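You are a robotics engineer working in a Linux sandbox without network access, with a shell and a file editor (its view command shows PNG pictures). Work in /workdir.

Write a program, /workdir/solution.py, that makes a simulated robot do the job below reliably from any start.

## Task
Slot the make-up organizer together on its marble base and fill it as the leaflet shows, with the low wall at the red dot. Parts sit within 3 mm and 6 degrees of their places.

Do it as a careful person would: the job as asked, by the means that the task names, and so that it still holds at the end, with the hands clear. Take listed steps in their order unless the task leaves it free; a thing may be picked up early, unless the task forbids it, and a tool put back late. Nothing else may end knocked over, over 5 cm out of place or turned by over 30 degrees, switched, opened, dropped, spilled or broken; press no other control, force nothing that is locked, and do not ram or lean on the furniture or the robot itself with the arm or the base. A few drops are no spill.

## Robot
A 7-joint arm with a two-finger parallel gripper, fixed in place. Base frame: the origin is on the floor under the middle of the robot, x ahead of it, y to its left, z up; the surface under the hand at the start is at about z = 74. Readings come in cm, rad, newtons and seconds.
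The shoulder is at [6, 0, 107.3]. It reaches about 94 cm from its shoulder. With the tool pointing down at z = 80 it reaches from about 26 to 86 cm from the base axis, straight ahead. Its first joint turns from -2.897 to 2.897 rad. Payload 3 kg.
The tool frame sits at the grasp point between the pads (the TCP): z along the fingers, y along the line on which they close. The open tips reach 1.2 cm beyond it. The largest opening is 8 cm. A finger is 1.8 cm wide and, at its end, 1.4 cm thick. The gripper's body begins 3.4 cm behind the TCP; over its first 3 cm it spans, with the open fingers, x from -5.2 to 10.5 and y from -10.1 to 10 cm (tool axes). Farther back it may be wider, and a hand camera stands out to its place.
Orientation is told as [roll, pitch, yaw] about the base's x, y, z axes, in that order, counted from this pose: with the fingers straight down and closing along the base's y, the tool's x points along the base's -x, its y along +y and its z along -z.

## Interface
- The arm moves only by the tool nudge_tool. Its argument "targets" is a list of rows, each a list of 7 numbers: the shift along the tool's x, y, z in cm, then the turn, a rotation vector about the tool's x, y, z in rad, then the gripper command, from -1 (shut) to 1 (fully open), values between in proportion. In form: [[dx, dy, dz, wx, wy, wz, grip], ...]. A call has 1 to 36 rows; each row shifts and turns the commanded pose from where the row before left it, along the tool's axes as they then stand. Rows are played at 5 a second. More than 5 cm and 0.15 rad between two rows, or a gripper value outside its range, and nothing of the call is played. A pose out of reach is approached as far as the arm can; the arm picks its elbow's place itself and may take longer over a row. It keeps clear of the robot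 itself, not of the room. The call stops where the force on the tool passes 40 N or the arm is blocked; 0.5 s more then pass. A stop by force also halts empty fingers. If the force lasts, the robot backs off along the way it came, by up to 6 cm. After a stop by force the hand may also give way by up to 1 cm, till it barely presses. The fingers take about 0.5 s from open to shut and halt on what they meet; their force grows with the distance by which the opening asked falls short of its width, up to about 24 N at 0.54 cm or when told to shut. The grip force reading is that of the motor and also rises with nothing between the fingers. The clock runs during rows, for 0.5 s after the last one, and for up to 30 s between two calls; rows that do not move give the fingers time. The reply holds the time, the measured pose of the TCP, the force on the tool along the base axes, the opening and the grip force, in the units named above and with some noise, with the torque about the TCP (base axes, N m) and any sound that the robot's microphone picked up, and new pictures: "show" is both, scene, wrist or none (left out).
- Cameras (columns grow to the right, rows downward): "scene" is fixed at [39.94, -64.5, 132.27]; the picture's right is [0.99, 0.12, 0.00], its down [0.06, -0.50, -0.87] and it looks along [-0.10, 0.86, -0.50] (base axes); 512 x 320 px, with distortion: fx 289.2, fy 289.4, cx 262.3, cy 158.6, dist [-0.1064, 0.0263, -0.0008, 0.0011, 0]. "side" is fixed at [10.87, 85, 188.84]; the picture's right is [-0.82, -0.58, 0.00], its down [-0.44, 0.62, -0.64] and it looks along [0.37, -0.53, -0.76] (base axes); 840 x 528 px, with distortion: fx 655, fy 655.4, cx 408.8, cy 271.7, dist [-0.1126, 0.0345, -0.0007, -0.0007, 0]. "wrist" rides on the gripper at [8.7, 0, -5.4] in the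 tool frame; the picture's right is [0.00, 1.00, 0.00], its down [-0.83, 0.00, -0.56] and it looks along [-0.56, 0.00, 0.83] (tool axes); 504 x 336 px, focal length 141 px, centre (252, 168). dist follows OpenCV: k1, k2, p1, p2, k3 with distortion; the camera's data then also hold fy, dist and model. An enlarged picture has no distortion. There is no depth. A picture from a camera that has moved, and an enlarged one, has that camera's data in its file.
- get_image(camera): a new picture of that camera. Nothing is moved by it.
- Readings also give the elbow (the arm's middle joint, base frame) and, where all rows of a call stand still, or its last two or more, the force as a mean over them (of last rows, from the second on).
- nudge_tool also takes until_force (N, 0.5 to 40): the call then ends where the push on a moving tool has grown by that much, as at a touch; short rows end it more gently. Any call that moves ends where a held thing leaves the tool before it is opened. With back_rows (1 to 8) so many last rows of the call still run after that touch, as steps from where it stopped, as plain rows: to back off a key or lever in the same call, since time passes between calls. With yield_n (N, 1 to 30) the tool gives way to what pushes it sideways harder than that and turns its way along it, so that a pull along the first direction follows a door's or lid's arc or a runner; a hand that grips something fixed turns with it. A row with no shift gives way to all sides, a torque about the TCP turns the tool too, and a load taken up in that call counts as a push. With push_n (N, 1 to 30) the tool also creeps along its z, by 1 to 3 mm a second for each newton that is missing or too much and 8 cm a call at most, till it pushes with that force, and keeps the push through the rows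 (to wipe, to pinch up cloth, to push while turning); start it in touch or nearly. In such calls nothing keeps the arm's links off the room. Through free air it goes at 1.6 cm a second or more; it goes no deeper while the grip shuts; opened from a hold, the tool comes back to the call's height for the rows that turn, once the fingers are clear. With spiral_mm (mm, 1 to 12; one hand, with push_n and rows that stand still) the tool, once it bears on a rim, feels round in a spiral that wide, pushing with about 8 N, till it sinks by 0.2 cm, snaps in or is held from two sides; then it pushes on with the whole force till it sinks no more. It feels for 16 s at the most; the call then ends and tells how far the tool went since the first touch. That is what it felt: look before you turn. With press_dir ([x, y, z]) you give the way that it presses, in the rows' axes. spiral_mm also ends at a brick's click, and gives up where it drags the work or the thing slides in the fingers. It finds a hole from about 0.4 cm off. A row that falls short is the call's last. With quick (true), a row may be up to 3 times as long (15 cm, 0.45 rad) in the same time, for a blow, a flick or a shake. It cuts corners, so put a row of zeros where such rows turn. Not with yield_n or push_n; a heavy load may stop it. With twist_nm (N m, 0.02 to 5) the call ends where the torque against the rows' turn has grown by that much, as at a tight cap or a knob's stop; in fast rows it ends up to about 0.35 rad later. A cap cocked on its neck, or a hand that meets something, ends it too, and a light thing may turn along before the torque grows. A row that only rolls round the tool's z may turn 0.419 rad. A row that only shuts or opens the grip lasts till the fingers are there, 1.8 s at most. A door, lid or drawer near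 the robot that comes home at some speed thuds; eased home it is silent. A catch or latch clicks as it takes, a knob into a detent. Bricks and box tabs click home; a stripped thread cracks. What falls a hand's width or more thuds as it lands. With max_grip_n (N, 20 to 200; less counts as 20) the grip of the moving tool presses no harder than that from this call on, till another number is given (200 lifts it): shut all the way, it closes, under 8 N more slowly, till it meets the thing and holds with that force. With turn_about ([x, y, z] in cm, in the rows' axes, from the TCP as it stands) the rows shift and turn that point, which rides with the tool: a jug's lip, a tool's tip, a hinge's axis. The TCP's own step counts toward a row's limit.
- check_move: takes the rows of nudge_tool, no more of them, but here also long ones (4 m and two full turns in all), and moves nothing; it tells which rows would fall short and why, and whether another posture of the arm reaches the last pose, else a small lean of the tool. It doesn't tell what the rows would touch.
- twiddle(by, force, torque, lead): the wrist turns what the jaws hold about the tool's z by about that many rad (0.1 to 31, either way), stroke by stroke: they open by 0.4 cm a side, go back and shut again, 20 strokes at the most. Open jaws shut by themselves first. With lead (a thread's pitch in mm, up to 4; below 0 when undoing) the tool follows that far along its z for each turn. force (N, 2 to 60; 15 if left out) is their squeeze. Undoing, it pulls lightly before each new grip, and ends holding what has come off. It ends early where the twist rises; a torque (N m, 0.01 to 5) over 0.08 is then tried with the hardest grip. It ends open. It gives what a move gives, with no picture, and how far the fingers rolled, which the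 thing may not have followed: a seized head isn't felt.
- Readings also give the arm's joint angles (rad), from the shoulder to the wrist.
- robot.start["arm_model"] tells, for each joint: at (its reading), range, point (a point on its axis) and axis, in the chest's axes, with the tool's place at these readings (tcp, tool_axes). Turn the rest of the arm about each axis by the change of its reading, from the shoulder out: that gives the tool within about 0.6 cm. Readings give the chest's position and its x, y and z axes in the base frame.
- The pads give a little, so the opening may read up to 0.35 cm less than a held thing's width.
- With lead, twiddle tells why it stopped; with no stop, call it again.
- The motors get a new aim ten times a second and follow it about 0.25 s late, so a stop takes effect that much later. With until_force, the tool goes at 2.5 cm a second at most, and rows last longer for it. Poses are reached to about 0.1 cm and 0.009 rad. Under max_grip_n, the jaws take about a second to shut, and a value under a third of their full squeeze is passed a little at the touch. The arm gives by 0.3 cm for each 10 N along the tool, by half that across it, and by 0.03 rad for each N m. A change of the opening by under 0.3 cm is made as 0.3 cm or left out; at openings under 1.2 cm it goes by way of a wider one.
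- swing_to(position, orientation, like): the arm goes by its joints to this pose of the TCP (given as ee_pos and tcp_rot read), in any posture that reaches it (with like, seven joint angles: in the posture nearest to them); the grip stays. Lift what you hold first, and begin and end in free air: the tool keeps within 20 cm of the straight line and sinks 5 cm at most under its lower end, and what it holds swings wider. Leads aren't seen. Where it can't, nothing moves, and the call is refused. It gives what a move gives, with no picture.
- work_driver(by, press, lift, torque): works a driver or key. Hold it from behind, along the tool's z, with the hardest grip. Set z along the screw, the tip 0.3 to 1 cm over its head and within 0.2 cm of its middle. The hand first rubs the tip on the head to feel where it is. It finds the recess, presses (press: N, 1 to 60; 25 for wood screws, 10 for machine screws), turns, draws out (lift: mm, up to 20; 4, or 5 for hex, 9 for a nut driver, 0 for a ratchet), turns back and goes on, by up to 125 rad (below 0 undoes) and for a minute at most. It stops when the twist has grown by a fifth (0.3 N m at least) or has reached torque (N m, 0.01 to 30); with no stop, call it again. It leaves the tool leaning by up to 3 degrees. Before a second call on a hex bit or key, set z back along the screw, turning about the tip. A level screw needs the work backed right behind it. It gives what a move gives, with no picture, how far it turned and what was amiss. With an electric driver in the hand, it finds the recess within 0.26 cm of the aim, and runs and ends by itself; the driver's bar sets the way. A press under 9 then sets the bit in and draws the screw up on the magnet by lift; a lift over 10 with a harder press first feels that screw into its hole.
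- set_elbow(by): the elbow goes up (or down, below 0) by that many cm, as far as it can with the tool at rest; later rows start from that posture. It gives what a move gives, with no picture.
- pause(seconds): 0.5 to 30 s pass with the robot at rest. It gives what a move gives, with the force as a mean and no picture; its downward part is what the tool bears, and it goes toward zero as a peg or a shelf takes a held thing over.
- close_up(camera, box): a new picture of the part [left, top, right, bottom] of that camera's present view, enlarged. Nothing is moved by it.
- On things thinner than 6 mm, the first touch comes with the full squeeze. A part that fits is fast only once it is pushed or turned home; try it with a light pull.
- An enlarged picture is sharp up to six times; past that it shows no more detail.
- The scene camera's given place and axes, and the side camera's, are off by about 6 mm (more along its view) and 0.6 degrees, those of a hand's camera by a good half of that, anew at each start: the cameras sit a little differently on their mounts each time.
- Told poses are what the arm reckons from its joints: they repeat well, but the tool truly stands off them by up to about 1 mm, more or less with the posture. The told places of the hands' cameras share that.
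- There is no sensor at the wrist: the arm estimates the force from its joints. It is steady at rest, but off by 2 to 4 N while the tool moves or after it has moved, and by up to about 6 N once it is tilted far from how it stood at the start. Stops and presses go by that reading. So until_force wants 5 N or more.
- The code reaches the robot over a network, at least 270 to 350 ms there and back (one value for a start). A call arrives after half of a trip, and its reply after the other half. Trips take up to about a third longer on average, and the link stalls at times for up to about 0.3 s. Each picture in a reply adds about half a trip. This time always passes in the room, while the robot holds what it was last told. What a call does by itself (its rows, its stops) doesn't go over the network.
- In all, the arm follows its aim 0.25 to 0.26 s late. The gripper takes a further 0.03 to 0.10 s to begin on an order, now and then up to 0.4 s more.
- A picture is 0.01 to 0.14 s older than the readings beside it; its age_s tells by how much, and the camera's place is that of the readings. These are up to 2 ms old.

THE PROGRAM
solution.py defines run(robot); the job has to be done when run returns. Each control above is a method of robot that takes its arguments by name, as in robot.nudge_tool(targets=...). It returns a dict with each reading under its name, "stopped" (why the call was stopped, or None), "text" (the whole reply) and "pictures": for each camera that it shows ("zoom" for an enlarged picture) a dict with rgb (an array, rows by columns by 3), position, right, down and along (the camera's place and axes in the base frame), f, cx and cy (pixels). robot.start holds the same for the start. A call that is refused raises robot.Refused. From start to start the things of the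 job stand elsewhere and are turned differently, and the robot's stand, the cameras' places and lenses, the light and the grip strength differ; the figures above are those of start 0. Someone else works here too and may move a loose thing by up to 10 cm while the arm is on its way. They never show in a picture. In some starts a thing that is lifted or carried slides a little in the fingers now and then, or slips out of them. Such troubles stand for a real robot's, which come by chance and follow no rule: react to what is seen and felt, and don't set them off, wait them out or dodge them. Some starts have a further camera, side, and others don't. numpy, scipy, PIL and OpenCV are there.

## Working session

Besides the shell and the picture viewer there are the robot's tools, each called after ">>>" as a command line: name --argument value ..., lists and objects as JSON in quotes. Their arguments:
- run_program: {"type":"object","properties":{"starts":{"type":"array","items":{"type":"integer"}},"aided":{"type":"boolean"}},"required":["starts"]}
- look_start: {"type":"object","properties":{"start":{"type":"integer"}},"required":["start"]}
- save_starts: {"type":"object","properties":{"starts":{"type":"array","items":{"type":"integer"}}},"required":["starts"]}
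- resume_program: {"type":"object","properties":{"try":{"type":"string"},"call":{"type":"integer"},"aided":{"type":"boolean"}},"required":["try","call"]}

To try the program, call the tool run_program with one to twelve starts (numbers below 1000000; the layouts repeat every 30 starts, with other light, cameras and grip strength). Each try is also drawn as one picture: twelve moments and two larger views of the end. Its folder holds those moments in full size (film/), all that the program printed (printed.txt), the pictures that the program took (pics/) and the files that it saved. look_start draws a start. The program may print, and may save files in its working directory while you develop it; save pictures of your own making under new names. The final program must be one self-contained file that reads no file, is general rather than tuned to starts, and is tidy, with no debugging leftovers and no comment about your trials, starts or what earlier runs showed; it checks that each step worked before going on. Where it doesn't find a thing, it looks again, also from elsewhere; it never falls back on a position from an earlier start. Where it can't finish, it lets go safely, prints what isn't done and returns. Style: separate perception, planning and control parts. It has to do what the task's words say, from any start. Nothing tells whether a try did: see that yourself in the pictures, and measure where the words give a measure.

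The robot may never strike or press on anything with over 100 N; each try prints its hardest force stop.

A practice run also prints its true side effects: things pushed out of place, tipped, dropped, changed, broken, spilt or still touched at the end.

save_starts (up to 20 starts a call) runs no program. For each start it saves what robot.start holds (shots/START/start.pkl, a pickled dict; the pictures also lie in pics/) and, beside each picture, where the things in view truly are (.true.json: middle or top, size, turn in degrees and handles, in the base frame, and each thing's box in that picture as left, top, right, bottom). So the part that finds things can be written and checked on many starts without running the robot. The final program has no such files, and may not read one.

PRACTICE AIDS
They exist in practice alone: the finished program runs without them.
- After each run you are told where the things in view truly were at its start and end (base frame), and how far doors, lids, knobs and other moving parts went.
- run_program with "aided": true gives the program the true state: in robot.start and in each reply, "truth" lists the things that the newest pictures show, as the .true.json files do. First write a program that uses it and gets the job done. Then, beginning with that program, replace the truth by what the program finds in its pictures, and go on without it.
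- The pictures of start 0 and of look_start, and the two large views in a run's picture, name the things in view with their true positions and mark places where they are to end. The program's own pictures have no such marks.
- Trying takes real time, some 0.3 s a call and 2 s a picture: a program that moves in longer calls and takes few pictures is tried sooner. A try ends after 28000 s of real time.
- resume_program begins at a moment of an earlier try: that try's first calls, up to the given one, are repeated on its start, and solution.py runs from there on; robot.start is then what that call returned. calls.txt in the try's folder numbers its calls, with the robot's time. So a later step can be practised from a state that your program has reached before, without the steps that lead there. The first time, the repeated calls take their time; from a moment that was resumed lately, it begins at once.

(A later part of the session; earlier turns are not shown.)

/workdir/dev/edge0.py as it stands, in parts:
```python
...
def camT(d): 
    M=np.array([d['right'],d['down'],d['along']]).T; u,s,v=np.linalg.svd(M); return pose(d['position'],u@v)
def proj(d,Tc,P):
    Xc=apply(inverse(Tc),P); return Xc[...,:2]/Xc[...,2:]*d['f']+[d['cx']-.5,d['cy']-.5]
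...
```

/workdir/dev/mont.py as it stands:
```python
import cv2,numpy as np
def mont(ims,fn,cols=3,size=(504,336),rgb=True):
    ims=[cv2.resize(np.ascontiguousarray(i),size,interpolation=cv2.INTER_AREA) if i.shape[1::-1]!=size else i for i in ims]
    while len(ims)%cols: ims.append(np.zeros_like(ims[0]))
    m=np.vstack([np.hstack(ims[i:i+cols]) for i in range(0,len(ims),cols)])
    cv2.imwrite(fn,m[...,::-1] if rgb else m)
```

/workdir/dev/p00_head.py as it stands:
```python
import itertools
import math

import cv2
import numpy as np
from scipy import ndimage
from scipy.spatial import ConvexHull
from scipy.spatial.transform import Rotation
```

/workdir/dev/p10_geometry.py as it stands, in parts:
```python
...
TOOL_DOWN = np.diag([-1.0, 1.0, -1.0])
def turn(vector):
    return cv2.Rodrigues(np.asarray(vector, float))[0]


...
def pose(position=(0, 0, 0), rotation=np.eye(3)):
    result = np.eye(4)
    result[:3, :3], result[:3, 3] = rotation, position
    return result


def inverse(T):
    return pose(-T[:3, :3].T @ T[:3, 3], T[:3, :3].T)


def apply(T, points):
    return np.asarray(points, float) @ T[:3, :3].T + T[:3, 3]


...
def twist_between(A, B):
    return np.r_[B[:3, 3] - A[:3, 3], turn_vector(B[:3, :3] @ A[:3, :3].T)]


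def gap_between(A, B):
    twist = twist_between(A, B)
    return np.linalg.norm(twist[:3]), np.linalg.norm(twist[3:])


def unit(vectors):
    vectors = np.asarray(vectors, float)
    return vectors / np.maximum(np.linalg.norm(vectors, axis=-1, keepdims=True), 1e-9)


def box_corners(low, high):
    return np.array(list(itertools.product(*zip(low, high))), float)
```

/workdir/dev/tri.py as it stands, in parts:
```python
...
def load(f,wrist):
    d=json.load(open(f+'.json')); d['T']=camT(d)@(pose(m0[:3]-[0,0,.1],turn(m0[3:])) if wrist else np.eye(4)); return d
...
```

View /workdir/pics/a.png

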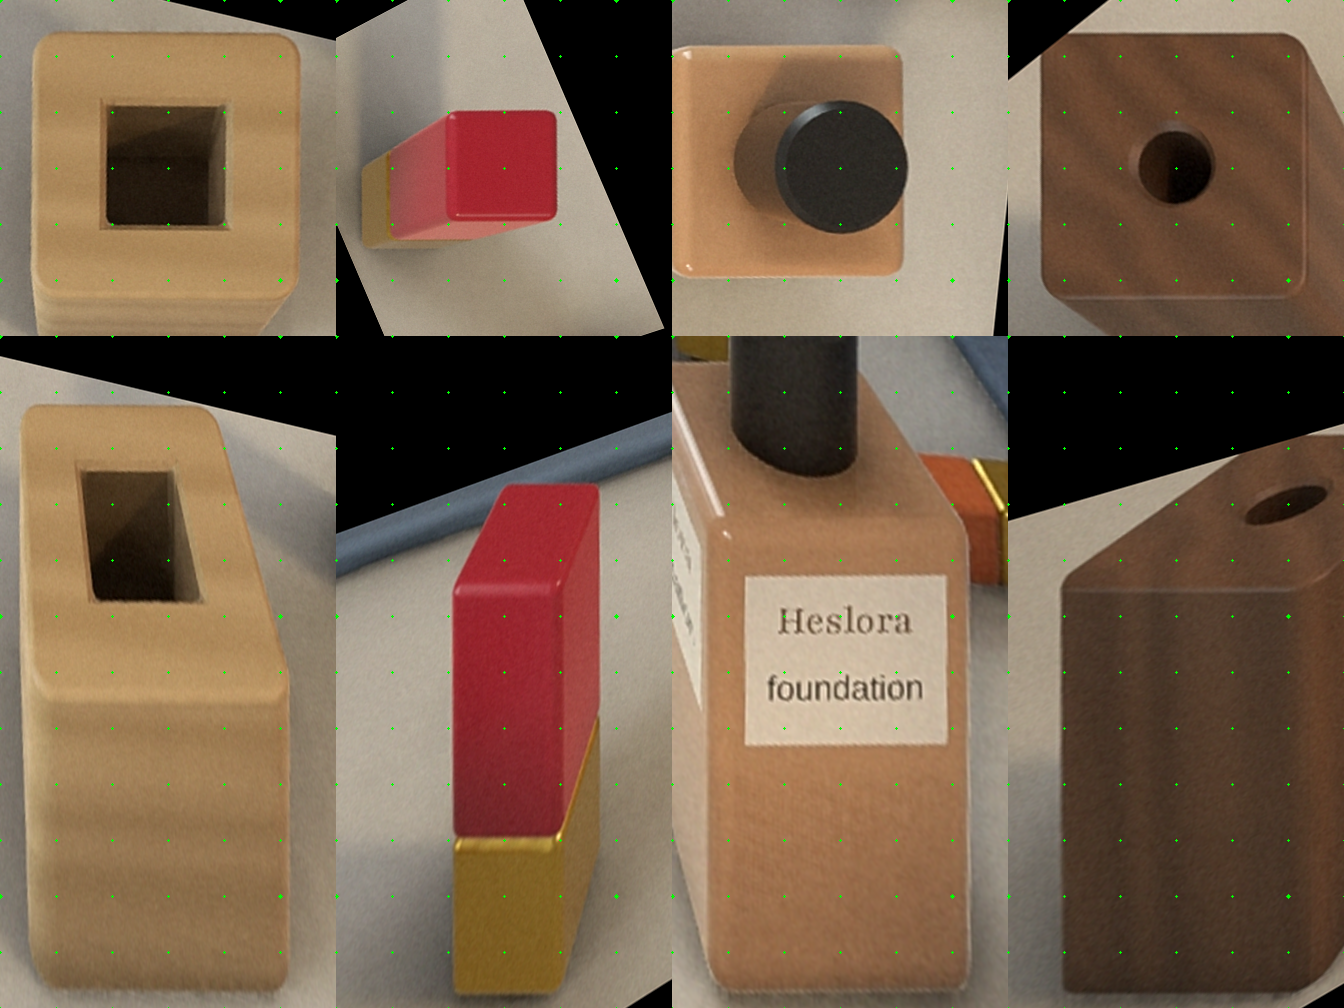

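```bash
cd /workdir; export OMP_NUM_THREADS=1 OPENBLAS_NUM_THREADS=1; cat > dev/p50_arm.py <<'E'
# ======================================================================================
# Planning: the arm's kinematics
# ======================================================================================

def _about(axis, angles):
    """Rotation matrices about the y (1) or z (2) axis, for an array of angles."""
    angles = np.asarray(angles, float)
    i, j = (axis + 1) % 3, (axis + 2) % 3
    R = np.zeros(angles.shape + (3, 3))
    R[..., axis, axis] = 1
    R[..., i, i] = R[..., j, j] = np.cos(angles)
    R[..., j, i] = np.sin(angles)
    R[..., i, j] = -R[..., j, i]
    return R


def _times(R, vectors):
    return (R @ np.asarray(vectors)[..., None])[..., 0]


class Arm:
    """Closed-form kinematics of the seven joints, and balls that cover the links."""

    UPPER = np.array([8.25, 0, 31.6])
    FORE = np.array([-8.25, 0, 38.4])
    WRIST = np.array([-8.8, 0, 0])
    HAND = np.array([0, 0, 20.7])
    # Balls as x, y, z, radius: in the frames after the fourth, fifth and sixth joint.
    BALLS = (
        np.array([[0, -4, 0, 7], [0, 4, 0, 7], [-8.25, 0, 6, 6.5], [-8.25, 0, 12, 6.2]]),
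        np.array([[0, 0, -22, 6], [0, 4, -17, 5.2], [0, 8, -12, 3.8], [0, 9, -7, 3.8],
                  [0, 8.5, 0, 5.2], [0, 4, 0, 5.6]]),
        np.array([[0, 0, 0, 4.9], [-4.4, 0, 0, 4.9], [-8.8, 0, 1, 5], [-8.8, 0, -4, 5],
                  [-8.8, 0, 5.5, 4.8]]),
    )

    def __init__(self, start):
        model = start["arm_model"]
        self.shoulder = np.array(start["chest position"]) + model["point"][0]
        self.low, self.high = np.array(model["range"]).T

    def _frames(self, q):
        q = np.asarray(q, float)
        R3 = _about(2, q[..., 0]) @ _about(1, q[..., 1]) @ _about(2, q[..., 2])
        R4 = R3 @ _about(1, q[..., 3])
        R5 = R4 @ _about(2, q[..., 4])
        R6 = R5 @ _about(1, q[..., 5])
        elbow = self.shoulder + R3 @ self.UPPER
        wrist = elbow + R4 @ self.FORE
        return (elbow, R4), (wrist, R5), (wrist, R6)

    def tool(self, q):
        """The tool's pose at these joint angles."""
        wrist, R6 = self._frames(q)[2]
        return pose(wrist + R6 @ (self.WRIST + self.HAND), R6 @ _about(2, q[6]))

    def balls(self, q):
        """Centres and radii of the balls that cover the elbow, forearm and wrist."""
        centres = [origin[..., None, :] + local[:, :3] @ np.swapaxes(R, -1, -2)
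                   for (origin, R), local in zip(self._frames(q), self.BALLS)]
        return np.concatenate(centres, axis=-2), np.concatenate(self.BALLS)[:, 3]

    def postures(self, T, last_joint=None):
        """All sampled postures that put the tool at T, as rows of joint angles."""
        q7 = np.arange(self.low[6], self.high[6], 0.04) if last_joint is None else last_joint
        R6 = T[:3, :3] @ _about(2, -q7)
        reach = T[:3, 3] - R6 @ (self.WRIST + self.HAND) - self.shoulder
        upper, fore = np.linalg.norm(self.UPPER), np.linalg.norm(self.FORE)
        cosine = ((reach ** 2).sum(1) - upper ** 2 - fore ** 2) / (2 * upper * fore)
        near = np.abs(cosine) < 1
        if not near.any():
            return np.zeros((0, 7))
        q7, R6, reach = q7[near], R6[near], reach[near]
        q4 = self.straight + np.arccos(cosine[near])
        in4 = _about(1, -q4) @ self.UPPER + self.FORE
        in6 = _times(np.swapaxes(R6, 1, 2), reach)
        ratio = in4[:, 2] / np.hypot(in6[:, 0], in6[:, 2])
        solvable = np.abs(ratio) < 1
        found = []
        for sign in (1, -1):
            q6 = sign * np.arccos(np.clip(ratio, -1, 1)) - np.arctan2(in6[:, 0], in6[:, 2])
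            q6 = (q6 + 1.5) % math.tau - 1.5
            in5 = _times(_about(1, q6), in6)
            q5 = np.arctan2(in4[:, 1], in4[:, 0]) - np.arctan2(in5[:, 1], in5[:, 0])
            q5 = (q5 + math.pi) % math.tau - math.pi
            R3 = R6 @ _about(1, -q6) @ _about(2, -q5) @ _about(1, -q4)
            for side in (1, -1):
                q1 = np.arctan2(side * R3[:, 1, 2], side * R3[:, 0, 2])
                q2 = side * np.arccos(np.clip(R3[:, 2, 2], -1, 1))
                q3 = np.arctan2(side * R3[:, 2, 1], -side * R3[:, 2, 0])
                found.append(np.c_[q1, q2, q3, q4, q5, q6, q7][solvable])
        found = np.concatenate(found)
        return found[((found > self.low) & (found < self.high)).all(1)]

    @property
    def straight(self):
        """The elbow's angle at full stretch."""
        return math.atan2(self.UPPER[0], self.UPPER[2]) - math.atan2(self.FORE[0], self.FORE[2])
E
cat > dev/t_arm.py <<'E'
exec(open('/workdir/dev/edge0.py').read()); exec(open('/workdir/dev/p50_arm.py').read())
st=pickle.load(open('shots/3/start.pkl','rb')); arm=Arm(st)
D=pickle.load(open('runs/007_start3/data.pkl','rb'))
err=[]
for d in D[:26]:
    T=pose(d['ee'],Rotation.from_euler('xyz',d['rot']).as_matrix()@TOOL_DOWN)
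    err.append(twist_between(arm.tool(np.array(d['q'])),T))
print(np.abs(err).max(0).round(3)); Q=arm.postures(T); print(len(Q), max(gap_between(arm.tool(q),T)[0] for q in Q))
ims=[]
for i in (1,2,7):
    d=D[i]; im=cv2.resize(d['rgb'],(840,int(840*d['rgb'].shape[0]/d['rgb'].shape[1]))); k=840/d['rgb'].shape[1]
    c,r=arm.balls(np.array(d['q']))
    for u,p,rr in zip(proj(d,camT(d),c),c,r): cv2.circle(im,tuple((u*k).astype(int).tolist()),int(k*rr*d['f']/np.linalg.norm(p-d['position'])),(0,255,0),1)
    ims.append(im)
mont(ims[:2],'pics/a.png',2,(840,526))
for wx,wy in((82.3,47),(82.3,42),(78.1,47),(77.3,47)):
  print('wall',wx,wy)
  for gy in(-5.5,-7,-8.7):
    row=[]
    for beta in(0,4,8,12,16):
        best=None
        for tau in range(0,70,3):
            R=turn([0,-np.radians(beta),0])@turn([np.radians(tau),0,0])@turn([0,0,-np.pi/2])@TOOL_DOWN
            Q=arm.postures(pose([wx,wy+gy,81.2-(wx<80)*(wx>78)*1.4],R)); Q=Q[Q[:,3]>0.6]
            if len(Q): best=tau; break
        row.append(best)
    print('  ',gy,row)
E
python3 dev/t_arm.py
```

```text
[0.038 0.093 0.103 0.002 0.003 0.002]
16 6.665481691674458e-14
wall 82.3 47
   -5.5 [None, None, None, 30, 18]
   -7 [None, None, 36, 21, 12]
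   -8.7 [None, 39, 24, 12, 6]
wall 82.3 42
   -5.5 [48, 30, 15, 6, 0]
   -7 [36, 21, 12, 3, 0]
   -8.7 [27, 15, 6, 0, 0]
wall 78.1 47
   -5.5 [21, 12, 6, 0, 0]
   -7 [15, 9, 0, 0, 0]
   -8.7 [12, 3, 0, 0, 0]
wall 77.3 47
   -5.5 [15, 6, 0, 0, 0]
   -7 [9, 3, 0, 0, 0]
   -8.7 [6, 0, 0, 0, 0]
```

View /workdir/pics/a.png

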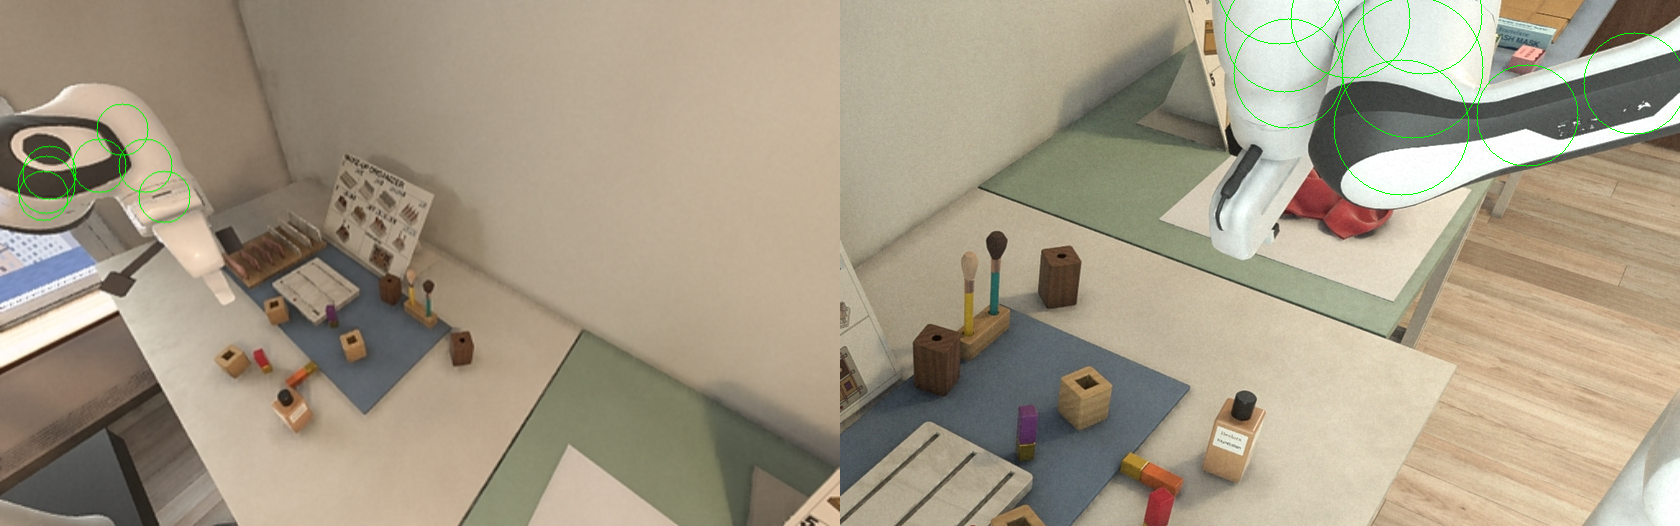

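```bash
cd /workdir; cat > dev/collect.py <<'E'
import pickle,time
CAM=pose([8.7,0,-5.32],np.array([[0,1,0],[-.8290,0,-.5592],[-.5592,0,.8290]]).T)
def look_pose(c,target,yaw,off=0.3):
    d=unit(np.array(target,float)-c); side=turn([0,0,yaw])@Y; side=unit(side-d*(d@side))
    R=np.array([np.cross(side,d),side,d]).T@turn([0,off,0])
    return pose(c-R@CAM[:3,3],R)
def run(robot):
    arm=Arm(robot.start); S=dict(last=robot.start); pics=[]; t0=time.time()
    def best(T):
        Q=arm.postures(T); Q=Q[(Q[:,3]>.75)&(Q[:,3]<2.95)]
        if not len(Q): return None
        c=(Q[:,2]**2)+.3*Q[:,4]**2+.3*((Q-S['last']['joint angles'])**2).sum(1)+(np.maximum(0,.35-np.minimum(Q-arm.low,arm.high-Q))**2).sum(1)*30
        return Q[c.argmin()]
    def swing(T):
        q=best(T)
        if q is None: return False
        try: S['last']=robot.swing_to(position=T[:3,3].tolist(),orientation=Rotation.from_matrix(T[:3,:3]@TOOL_DOWN).as_euler('xyz').tolist(),like=q.tolist())
        except robot.Refused as e: print('refused',e); return False
        l=S['last']; M=pose(l['ee_pos'],Rotation.from_euler('xyz',l['tcp_rot']).as_matrix()@TOOL_DOWN)
        print(l['clock'],np.round(gap_between(M,T),3),np.abs(q-l['joint angles']).max().round(3),l['stopped']); return True
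    def look(c,target,yaw=None):
        c=np.array(c,float)
        for k in range(8):
            y=math.atan2(c[1],c[0]) if yaw is None else yaw
            if swing(look_pose(c,target,y)): return
            c[:2]+=unit(c[:2])*(-3 if np.hypot(*c[:2])>50 else 3)
        print('no look',c)
    def zoom(tag,pts=None,box=None,**k):
        l=S['last']
        if box is None:
            T=pose(l['ee_pos'],Rotation.from_euler('xyz',l['tcp_rot']).as_matrix()@TOOL_DOWN)@CAM
            P=apply(inverse(T),pts); uv=P[:,:2]/np.maximum(P[:,2:],1)*141.4+[252,168]
            box=[int(max(0,uv[:,0].min())),int(max(0,uv[:,1].min())),int(min(504,uv[:,0].max())),int(min(290,uv[:,1].max()))]
        z=dict(robot.close_up(camera='wrist',box=box)['pictures']['zoom']); z.update(tag=tag,ee=l['ee_pos'],rot=l['tcp_rot'],q=l['joint angles'],opening=l['opening'],box=box,**k); pics.append(z)
    th={}
    def truth(r):
        for t in r.get('truth',[]): th[(t['name'],tuple(t['centre']))]=t
    truth(robot.start)
    look([48,8,116],[62,8,74],0); zoom('over',box=[84,0,420,224]); truth(robot.get_image(camera='wrist'))
    low=[t for t in th.values() if 'low' in t['name']][0]['centre']
    B=np.array([low[0]-5.4,low[1]-26,76.6])
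    zoom('fingers',box=[140,205,200,245]); zoom('fingers',box=[304,205,364,245])
    for d,yaw in (((-3,0,27),0),((-17,0,22),0),((-4,-13,24),1.2),((-4,13,24),-1.2),((5,0,26),0)):
        look(B+d,B,yaw); zoom('base',B+box_corners([-9.5,-12.5,-2],[9.5,12.5,0]))
    K=B+[1,26,1.5]
    for d in ((-18,-3,24),(-5,-14,24),(2,-2,26)):
        look(K+d,K+[3,0,0]); zoom('rack',K+box_corners([2,-11,-3],[15,11,4])); zoom('rack',K+box_corners([-14,-8,-3],[2,8,4]))
    for zx,zy in ((-19,2),(8,-3),(17,-35),(-17,-36)):
        C=np.r_[B[:2]+[zx,zy],77]
        for d in ((-16,-13,33),(-16,13,33),(2,0,36)):
            look(C+d,C); zoom('survey',C+box_corners([-18,-20,-3],[18,20,2]))
    K=B+[13,-30,6]
    for d in ((-24,-8,20),(-18,14,22)):
        look(K+d,K); zoom('brush',K+box_corners([-3,-6,-8],[3,6,9]))
    look([60,-10,116],[70,-10,74],0); truth(robot.get_image(camera='wrist'))
    for t in sorted(th.values(),key=lambda t:t['centre'][1]):
        if 'wall' in t['name']: continue
        C=np.array(t['centre']); d=unit(C[:2]); look(C+np.r_[-d*11,27],C); zoom('close',C+box_corners([-5,-5,-5],[5,5,5]),thing=t)
    S['last']=robot.nudge_tool(targets=[[0,0,0,0,0,0,-1]]); zoom('shut',box=[222,205,282,245])
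    pickle.dump(dict(pics=pics,truth=list(th.values()),start={k:v for k,v in robot.start.items() if k!='pictures'}),open('data.pkl','wb')); print(len(th),time.time()-t0)
E
cat dev/p00_head.py dev/p10_geometry.py dev/p50_arm.py dev/collect.py > solution.py; python3 -c "import numpy as np; print(np.sin(np.radians(34)),np.cos(np.radians(34)))"
```

```text
0.5591929034707469 0.8290375725550416
```

>>> run_program --starts '[6]' --aided true

```text
start 6: the program ran to its end; ended at 108 s after 74 calls; force stops 0; side effects: none; picture: runs/008_start6/film.png
truly, at the start (base frame, cm): low white wall middle [73.9, 32.0, 77.0], turned -90.0 degrees; medium white wall middle [78.1, 32.0, 77.7], turned -90.0 degrees; tall white wall middle [82.3, 32.0, 78.4], turned -90.0 degrees; sloped pink wall middle [69.7, 32.0, 78.2], turned -90.0 degrees; sloped pink wall middle [65.5, 32.0, 78.2], turned -90.0 degrees; sloped pink wall middle [61.3, 32.0, 78.2], turned -90.0 degrees; sloped pink wall middle [57.1, 32.0, 78.2], turned -90.0 degrees; dark brush holder middle [69.2, -38.0, 77.7], turned 156.0 degrees; dark brush holder middle [41.3, -0.9, 77.7], turned 61.0 degrees; square foundation bottle middle [82.6, -43.4, 76.4], turned -95.0 degrees; pale lipstick holder middle [69.9, -21.1, 77.5], turned -173.0 degrees; pale lipstick holder middle [63.0, -22.1, 77.5], turned 6.0 degrees; pale lipstick holder middle [53.3, -0.7, 77.4], turned -65.0 degrees; square red lipstick middle [56.8, -30.9, 78.5], turned 93.0 degrees; square orange lipstick middle [55.8, -22.7, 78.5], turned -20.0 degrees; square purple lipstick middle [91.2, -22.9, 77.7], turned 122.0 degrees
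truly, at the end (base frame, cm): low white wall middle [73.9, 32.0, 77.0], turned -90.0 degrees; medium white wall middle [78.1, 32.0, 77.7], turned -90.0 degrees; tall white wall middle [82.3, 32.0, 78.4], turned -90.0 degrees; sloped pink wall middle [69.7, 32.0, 78.2], turned -90.0 degrees; sloped pink wall middle [65.5, 32.0, 78.2], turned -90.0 degrees; sloped pink wall middle [61.3, 32.0, 78.2], turned -90.0 degrees; sloped pink wall middle [57.1, 32.0, 78.2], turned -90.0 degrees; dark brush holder middle [69.2, -38.0, 77.7], turned 156.0 degrees; dark brush holder middle [41.3, -0.9, 77.7], turned 61.0 degrees; square foundation bottle middle [82.6, -43.4, 76.4], turned -95.0 degrees; pale lipstick holder middle [69.9, -21.1, 77.5], turned -173.0 degrees; pale lipstick holder middle [63.0, -22.1, 77.5], turned 6.0 degrees; pale lipstick holder middle [53.3, -0.7, 77.4], turned -65.0 degrees; square red lipstick middle [56.8, -30.9, 78.5], turned 93.0 degrees; square orange lipstick middle [55.8, -22.7, 78.5], turned -20.0 degrees; square purple lipstick middle [91.2, -22.9, 77.7], turned 122.0 degrees
2.6 [0.039 0.002] 0.024 None
7.6 [0.067 0.005] 0.03 None
10.7 [0.045 0.003] 0.074 None
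14.3 [0.04  0.006] 0.008 None
19.7 [0.044 0.002] 0.035 None
23.3 [0.079 0.004] 0.032 None
27.1 [0.042 0.005] 0.039 None
30.3 [0.058 0.002] 0.007 None
33.2 [0.079 0.002] 0.022 None
37.5 [0.068 0.005] 0.012 None
40.2 [0.083 0.004] 0.019 None
42.7 [0.037 0.004] 0.055 None
45.3 [0.041 0.005] 0.012 None
48.1 [0.036 0.005] 0.006 None
50.6 [0.09  0.004] 0.007 None
54.2 [0.033 0.002] 0.01 None
57.6 [0.107 0.002] 0.02 None
60.5 [0.069 0.002] 0.039 None
64.0 [0.102 0.004] 0.038 None
67.9 [0.017 0.001] 0.009 None
71.4 [0.03  0.006] 0.016 None
74.0 [0.04  0.006] 0.032 None
77.5 [0.024 0.006] 0.021 None
80.1 [0.041 0.007] 0.021 None
83.2 [0.144 0.003] 0.011 None
86.0 [0.064 0.005] 0.029 None
88.7 [0.049 0.006] 0.054 None
92.6 [0.049 0.005] 0.009 None
96.0 [0.051 0.004] 0.064 None
97.9 [0.03  0.007] 0.069 None
99.8 [0.033 0.006] 0.062 None
103.1 [0.021 0.003] 0.003 None
105.4 [0.019 0.005] 0.004 None
16 60.17075300216675
```

```bash
cd /workdir; cat runs/008_start6/printed.txt | tr '\n' ';' | cut -c1-1500; python3 - <<'E'
import pickle,sys; sys.path.insert(0,'dev')
from mont import mont
D=pickle.load(open('runs/008_start6/data.pkl','rb'))['pics']
mont([d['rgb'] for d in D],'pics/a.png',6,(270,180))
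E
```

```text
2.6 [0.039 0.002] 0.024 None;7.6 [0.067 0.005] 0.03 None;10.7 [0.045 0.003] 0.074 None;14.3 [0.04  0.006] 0.008 None;19.7 [0.044 0.002] 0.035 None;23.3 [0.079 0.004] 0.032 None;27.1 [0.042 0.005] 0.039 None;30.3 [0.058 0.002] 0.007 None;33.2 [0.079 0.002] 0.022 None;37.5 [0.068 0.005] 0.012 None;40.2 [0.083 0.004] 0.019 None;42.7 [0.037 0.004] 0.055 None;45.3 [0.041 0.005] 0.012 None;48.1 [0.036 0.005] 0.006 None;50.6 [0.09  0.004] 0.007 None;54.2 [0.033 0.002] 0.01 None;57.6 [0.107 0.002] 0.02 None;60.5 [0.069 0.002] 0.039 None;64.0 [0.102 0.004] 0.038 None;67.9 [0.017 0.001] 0.009 None;71.4 [0.03  0.006] 0.016 None;74.0 [0.04  0.006] 0.032 None;77.5 [0.024 0.006] 0.021 None;80.1 [0.041 0.007] 0.021 None;83.2 [0.144 0.003] 0.011 None;86.0 [0.064 0.005] 0.029 None;88.7 [0.049 0.006] 0.054 None;92.6 [0.049 0.005] 0.009 None;96.0 [0.051 0.004] 0.064 None;97.9 [0.03  0.007] 0.069 None;99.8 [0.033 0.006] 0.062 None;103.1 [0.021 0.003] 0.003 None;105.4 [0.019 0.005] 0.004 None;16 60.17075300216675;
```

View /workdir/pics/a.png

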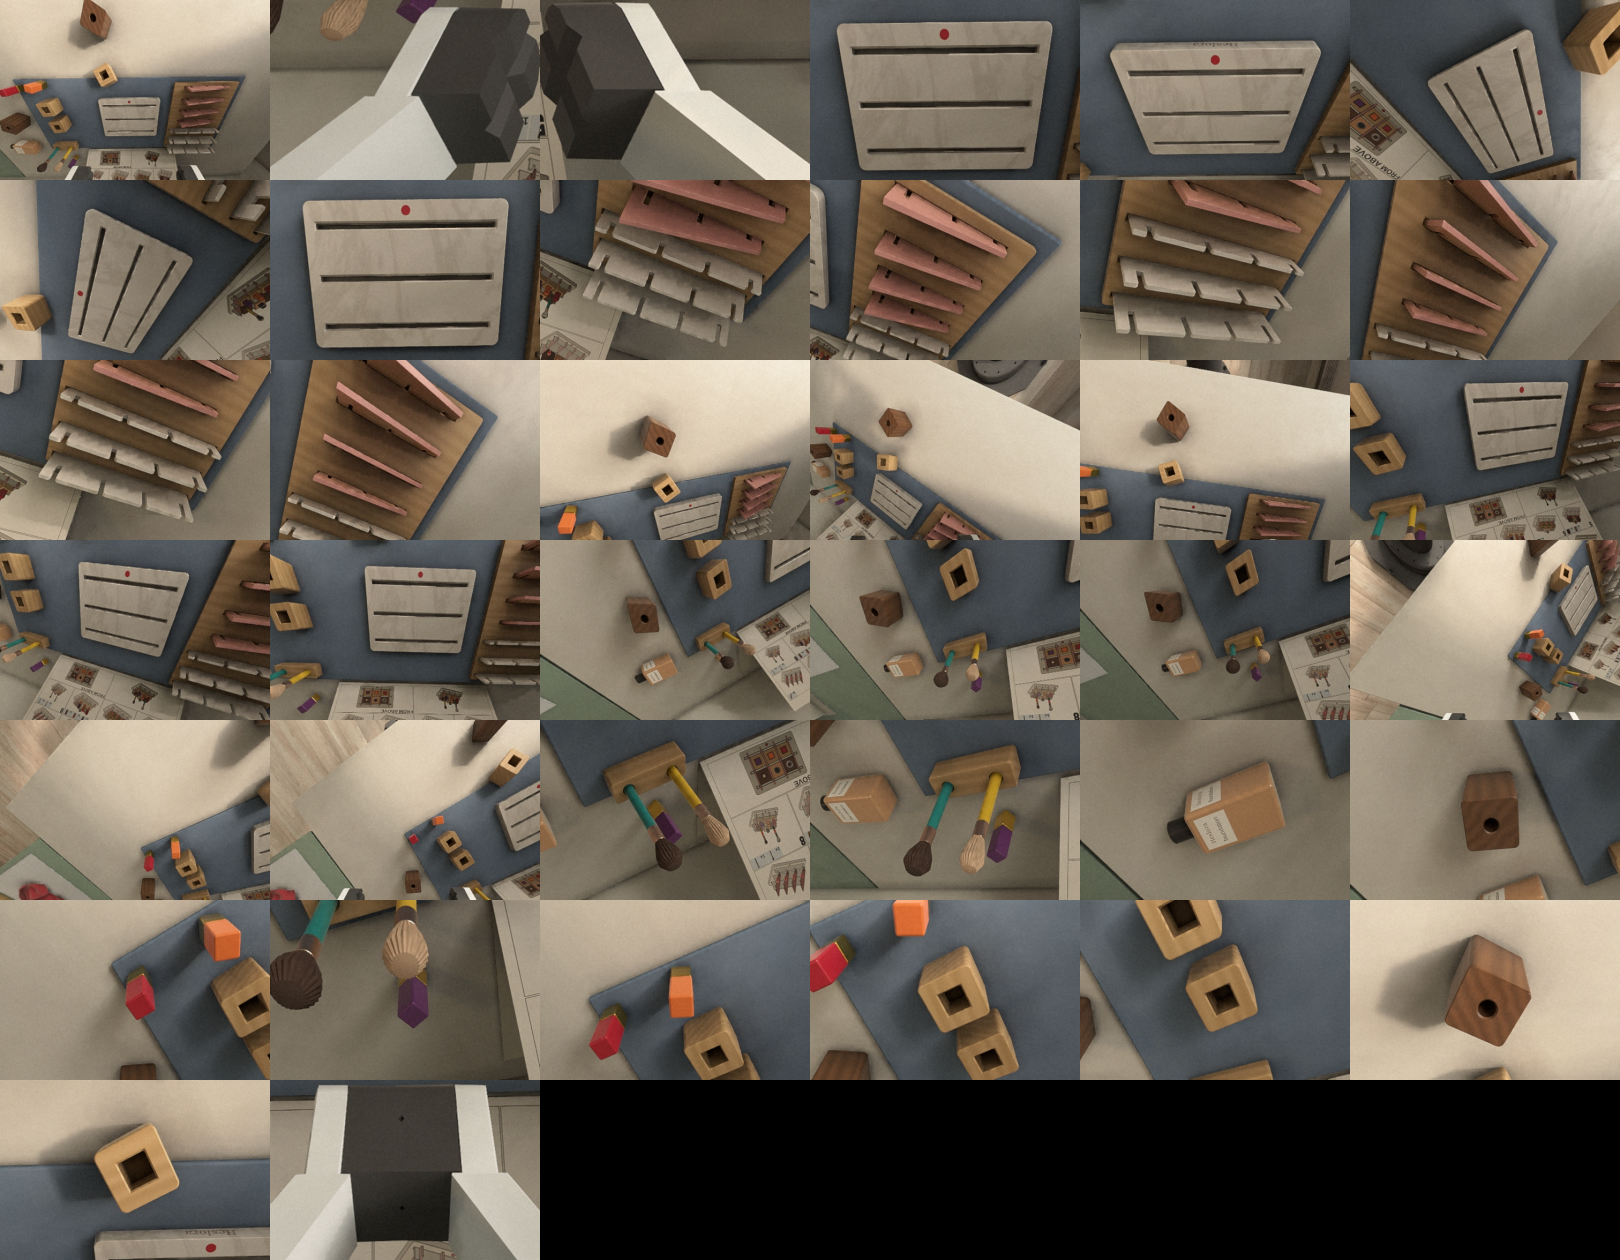

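```bash
cd /workdir
python3 - <<'E'
s=open('/workdir/dev/collect.py').read()
s=s.replace("print(l['clock'],np.round(gap_between(M,T),3),np.abs(q-l['joint angles']).max().round(3),l['stopped']); return True","return True")
s=s.replace("zoom('survey',C+box_corners([-18,-20,-3],[18,20,2]))","zoom('survey',box=[126,32,378,200])")
s=s.replace("; print(len(th),time.time()-t0)","")
open('/workdir/dev/collect.py','w').write(s)
E
cat dev/p00_head.py dev/p10_geometry.py dev/p50_arm.py dev/collect.py > solution.py
```

```text
(no output)
```

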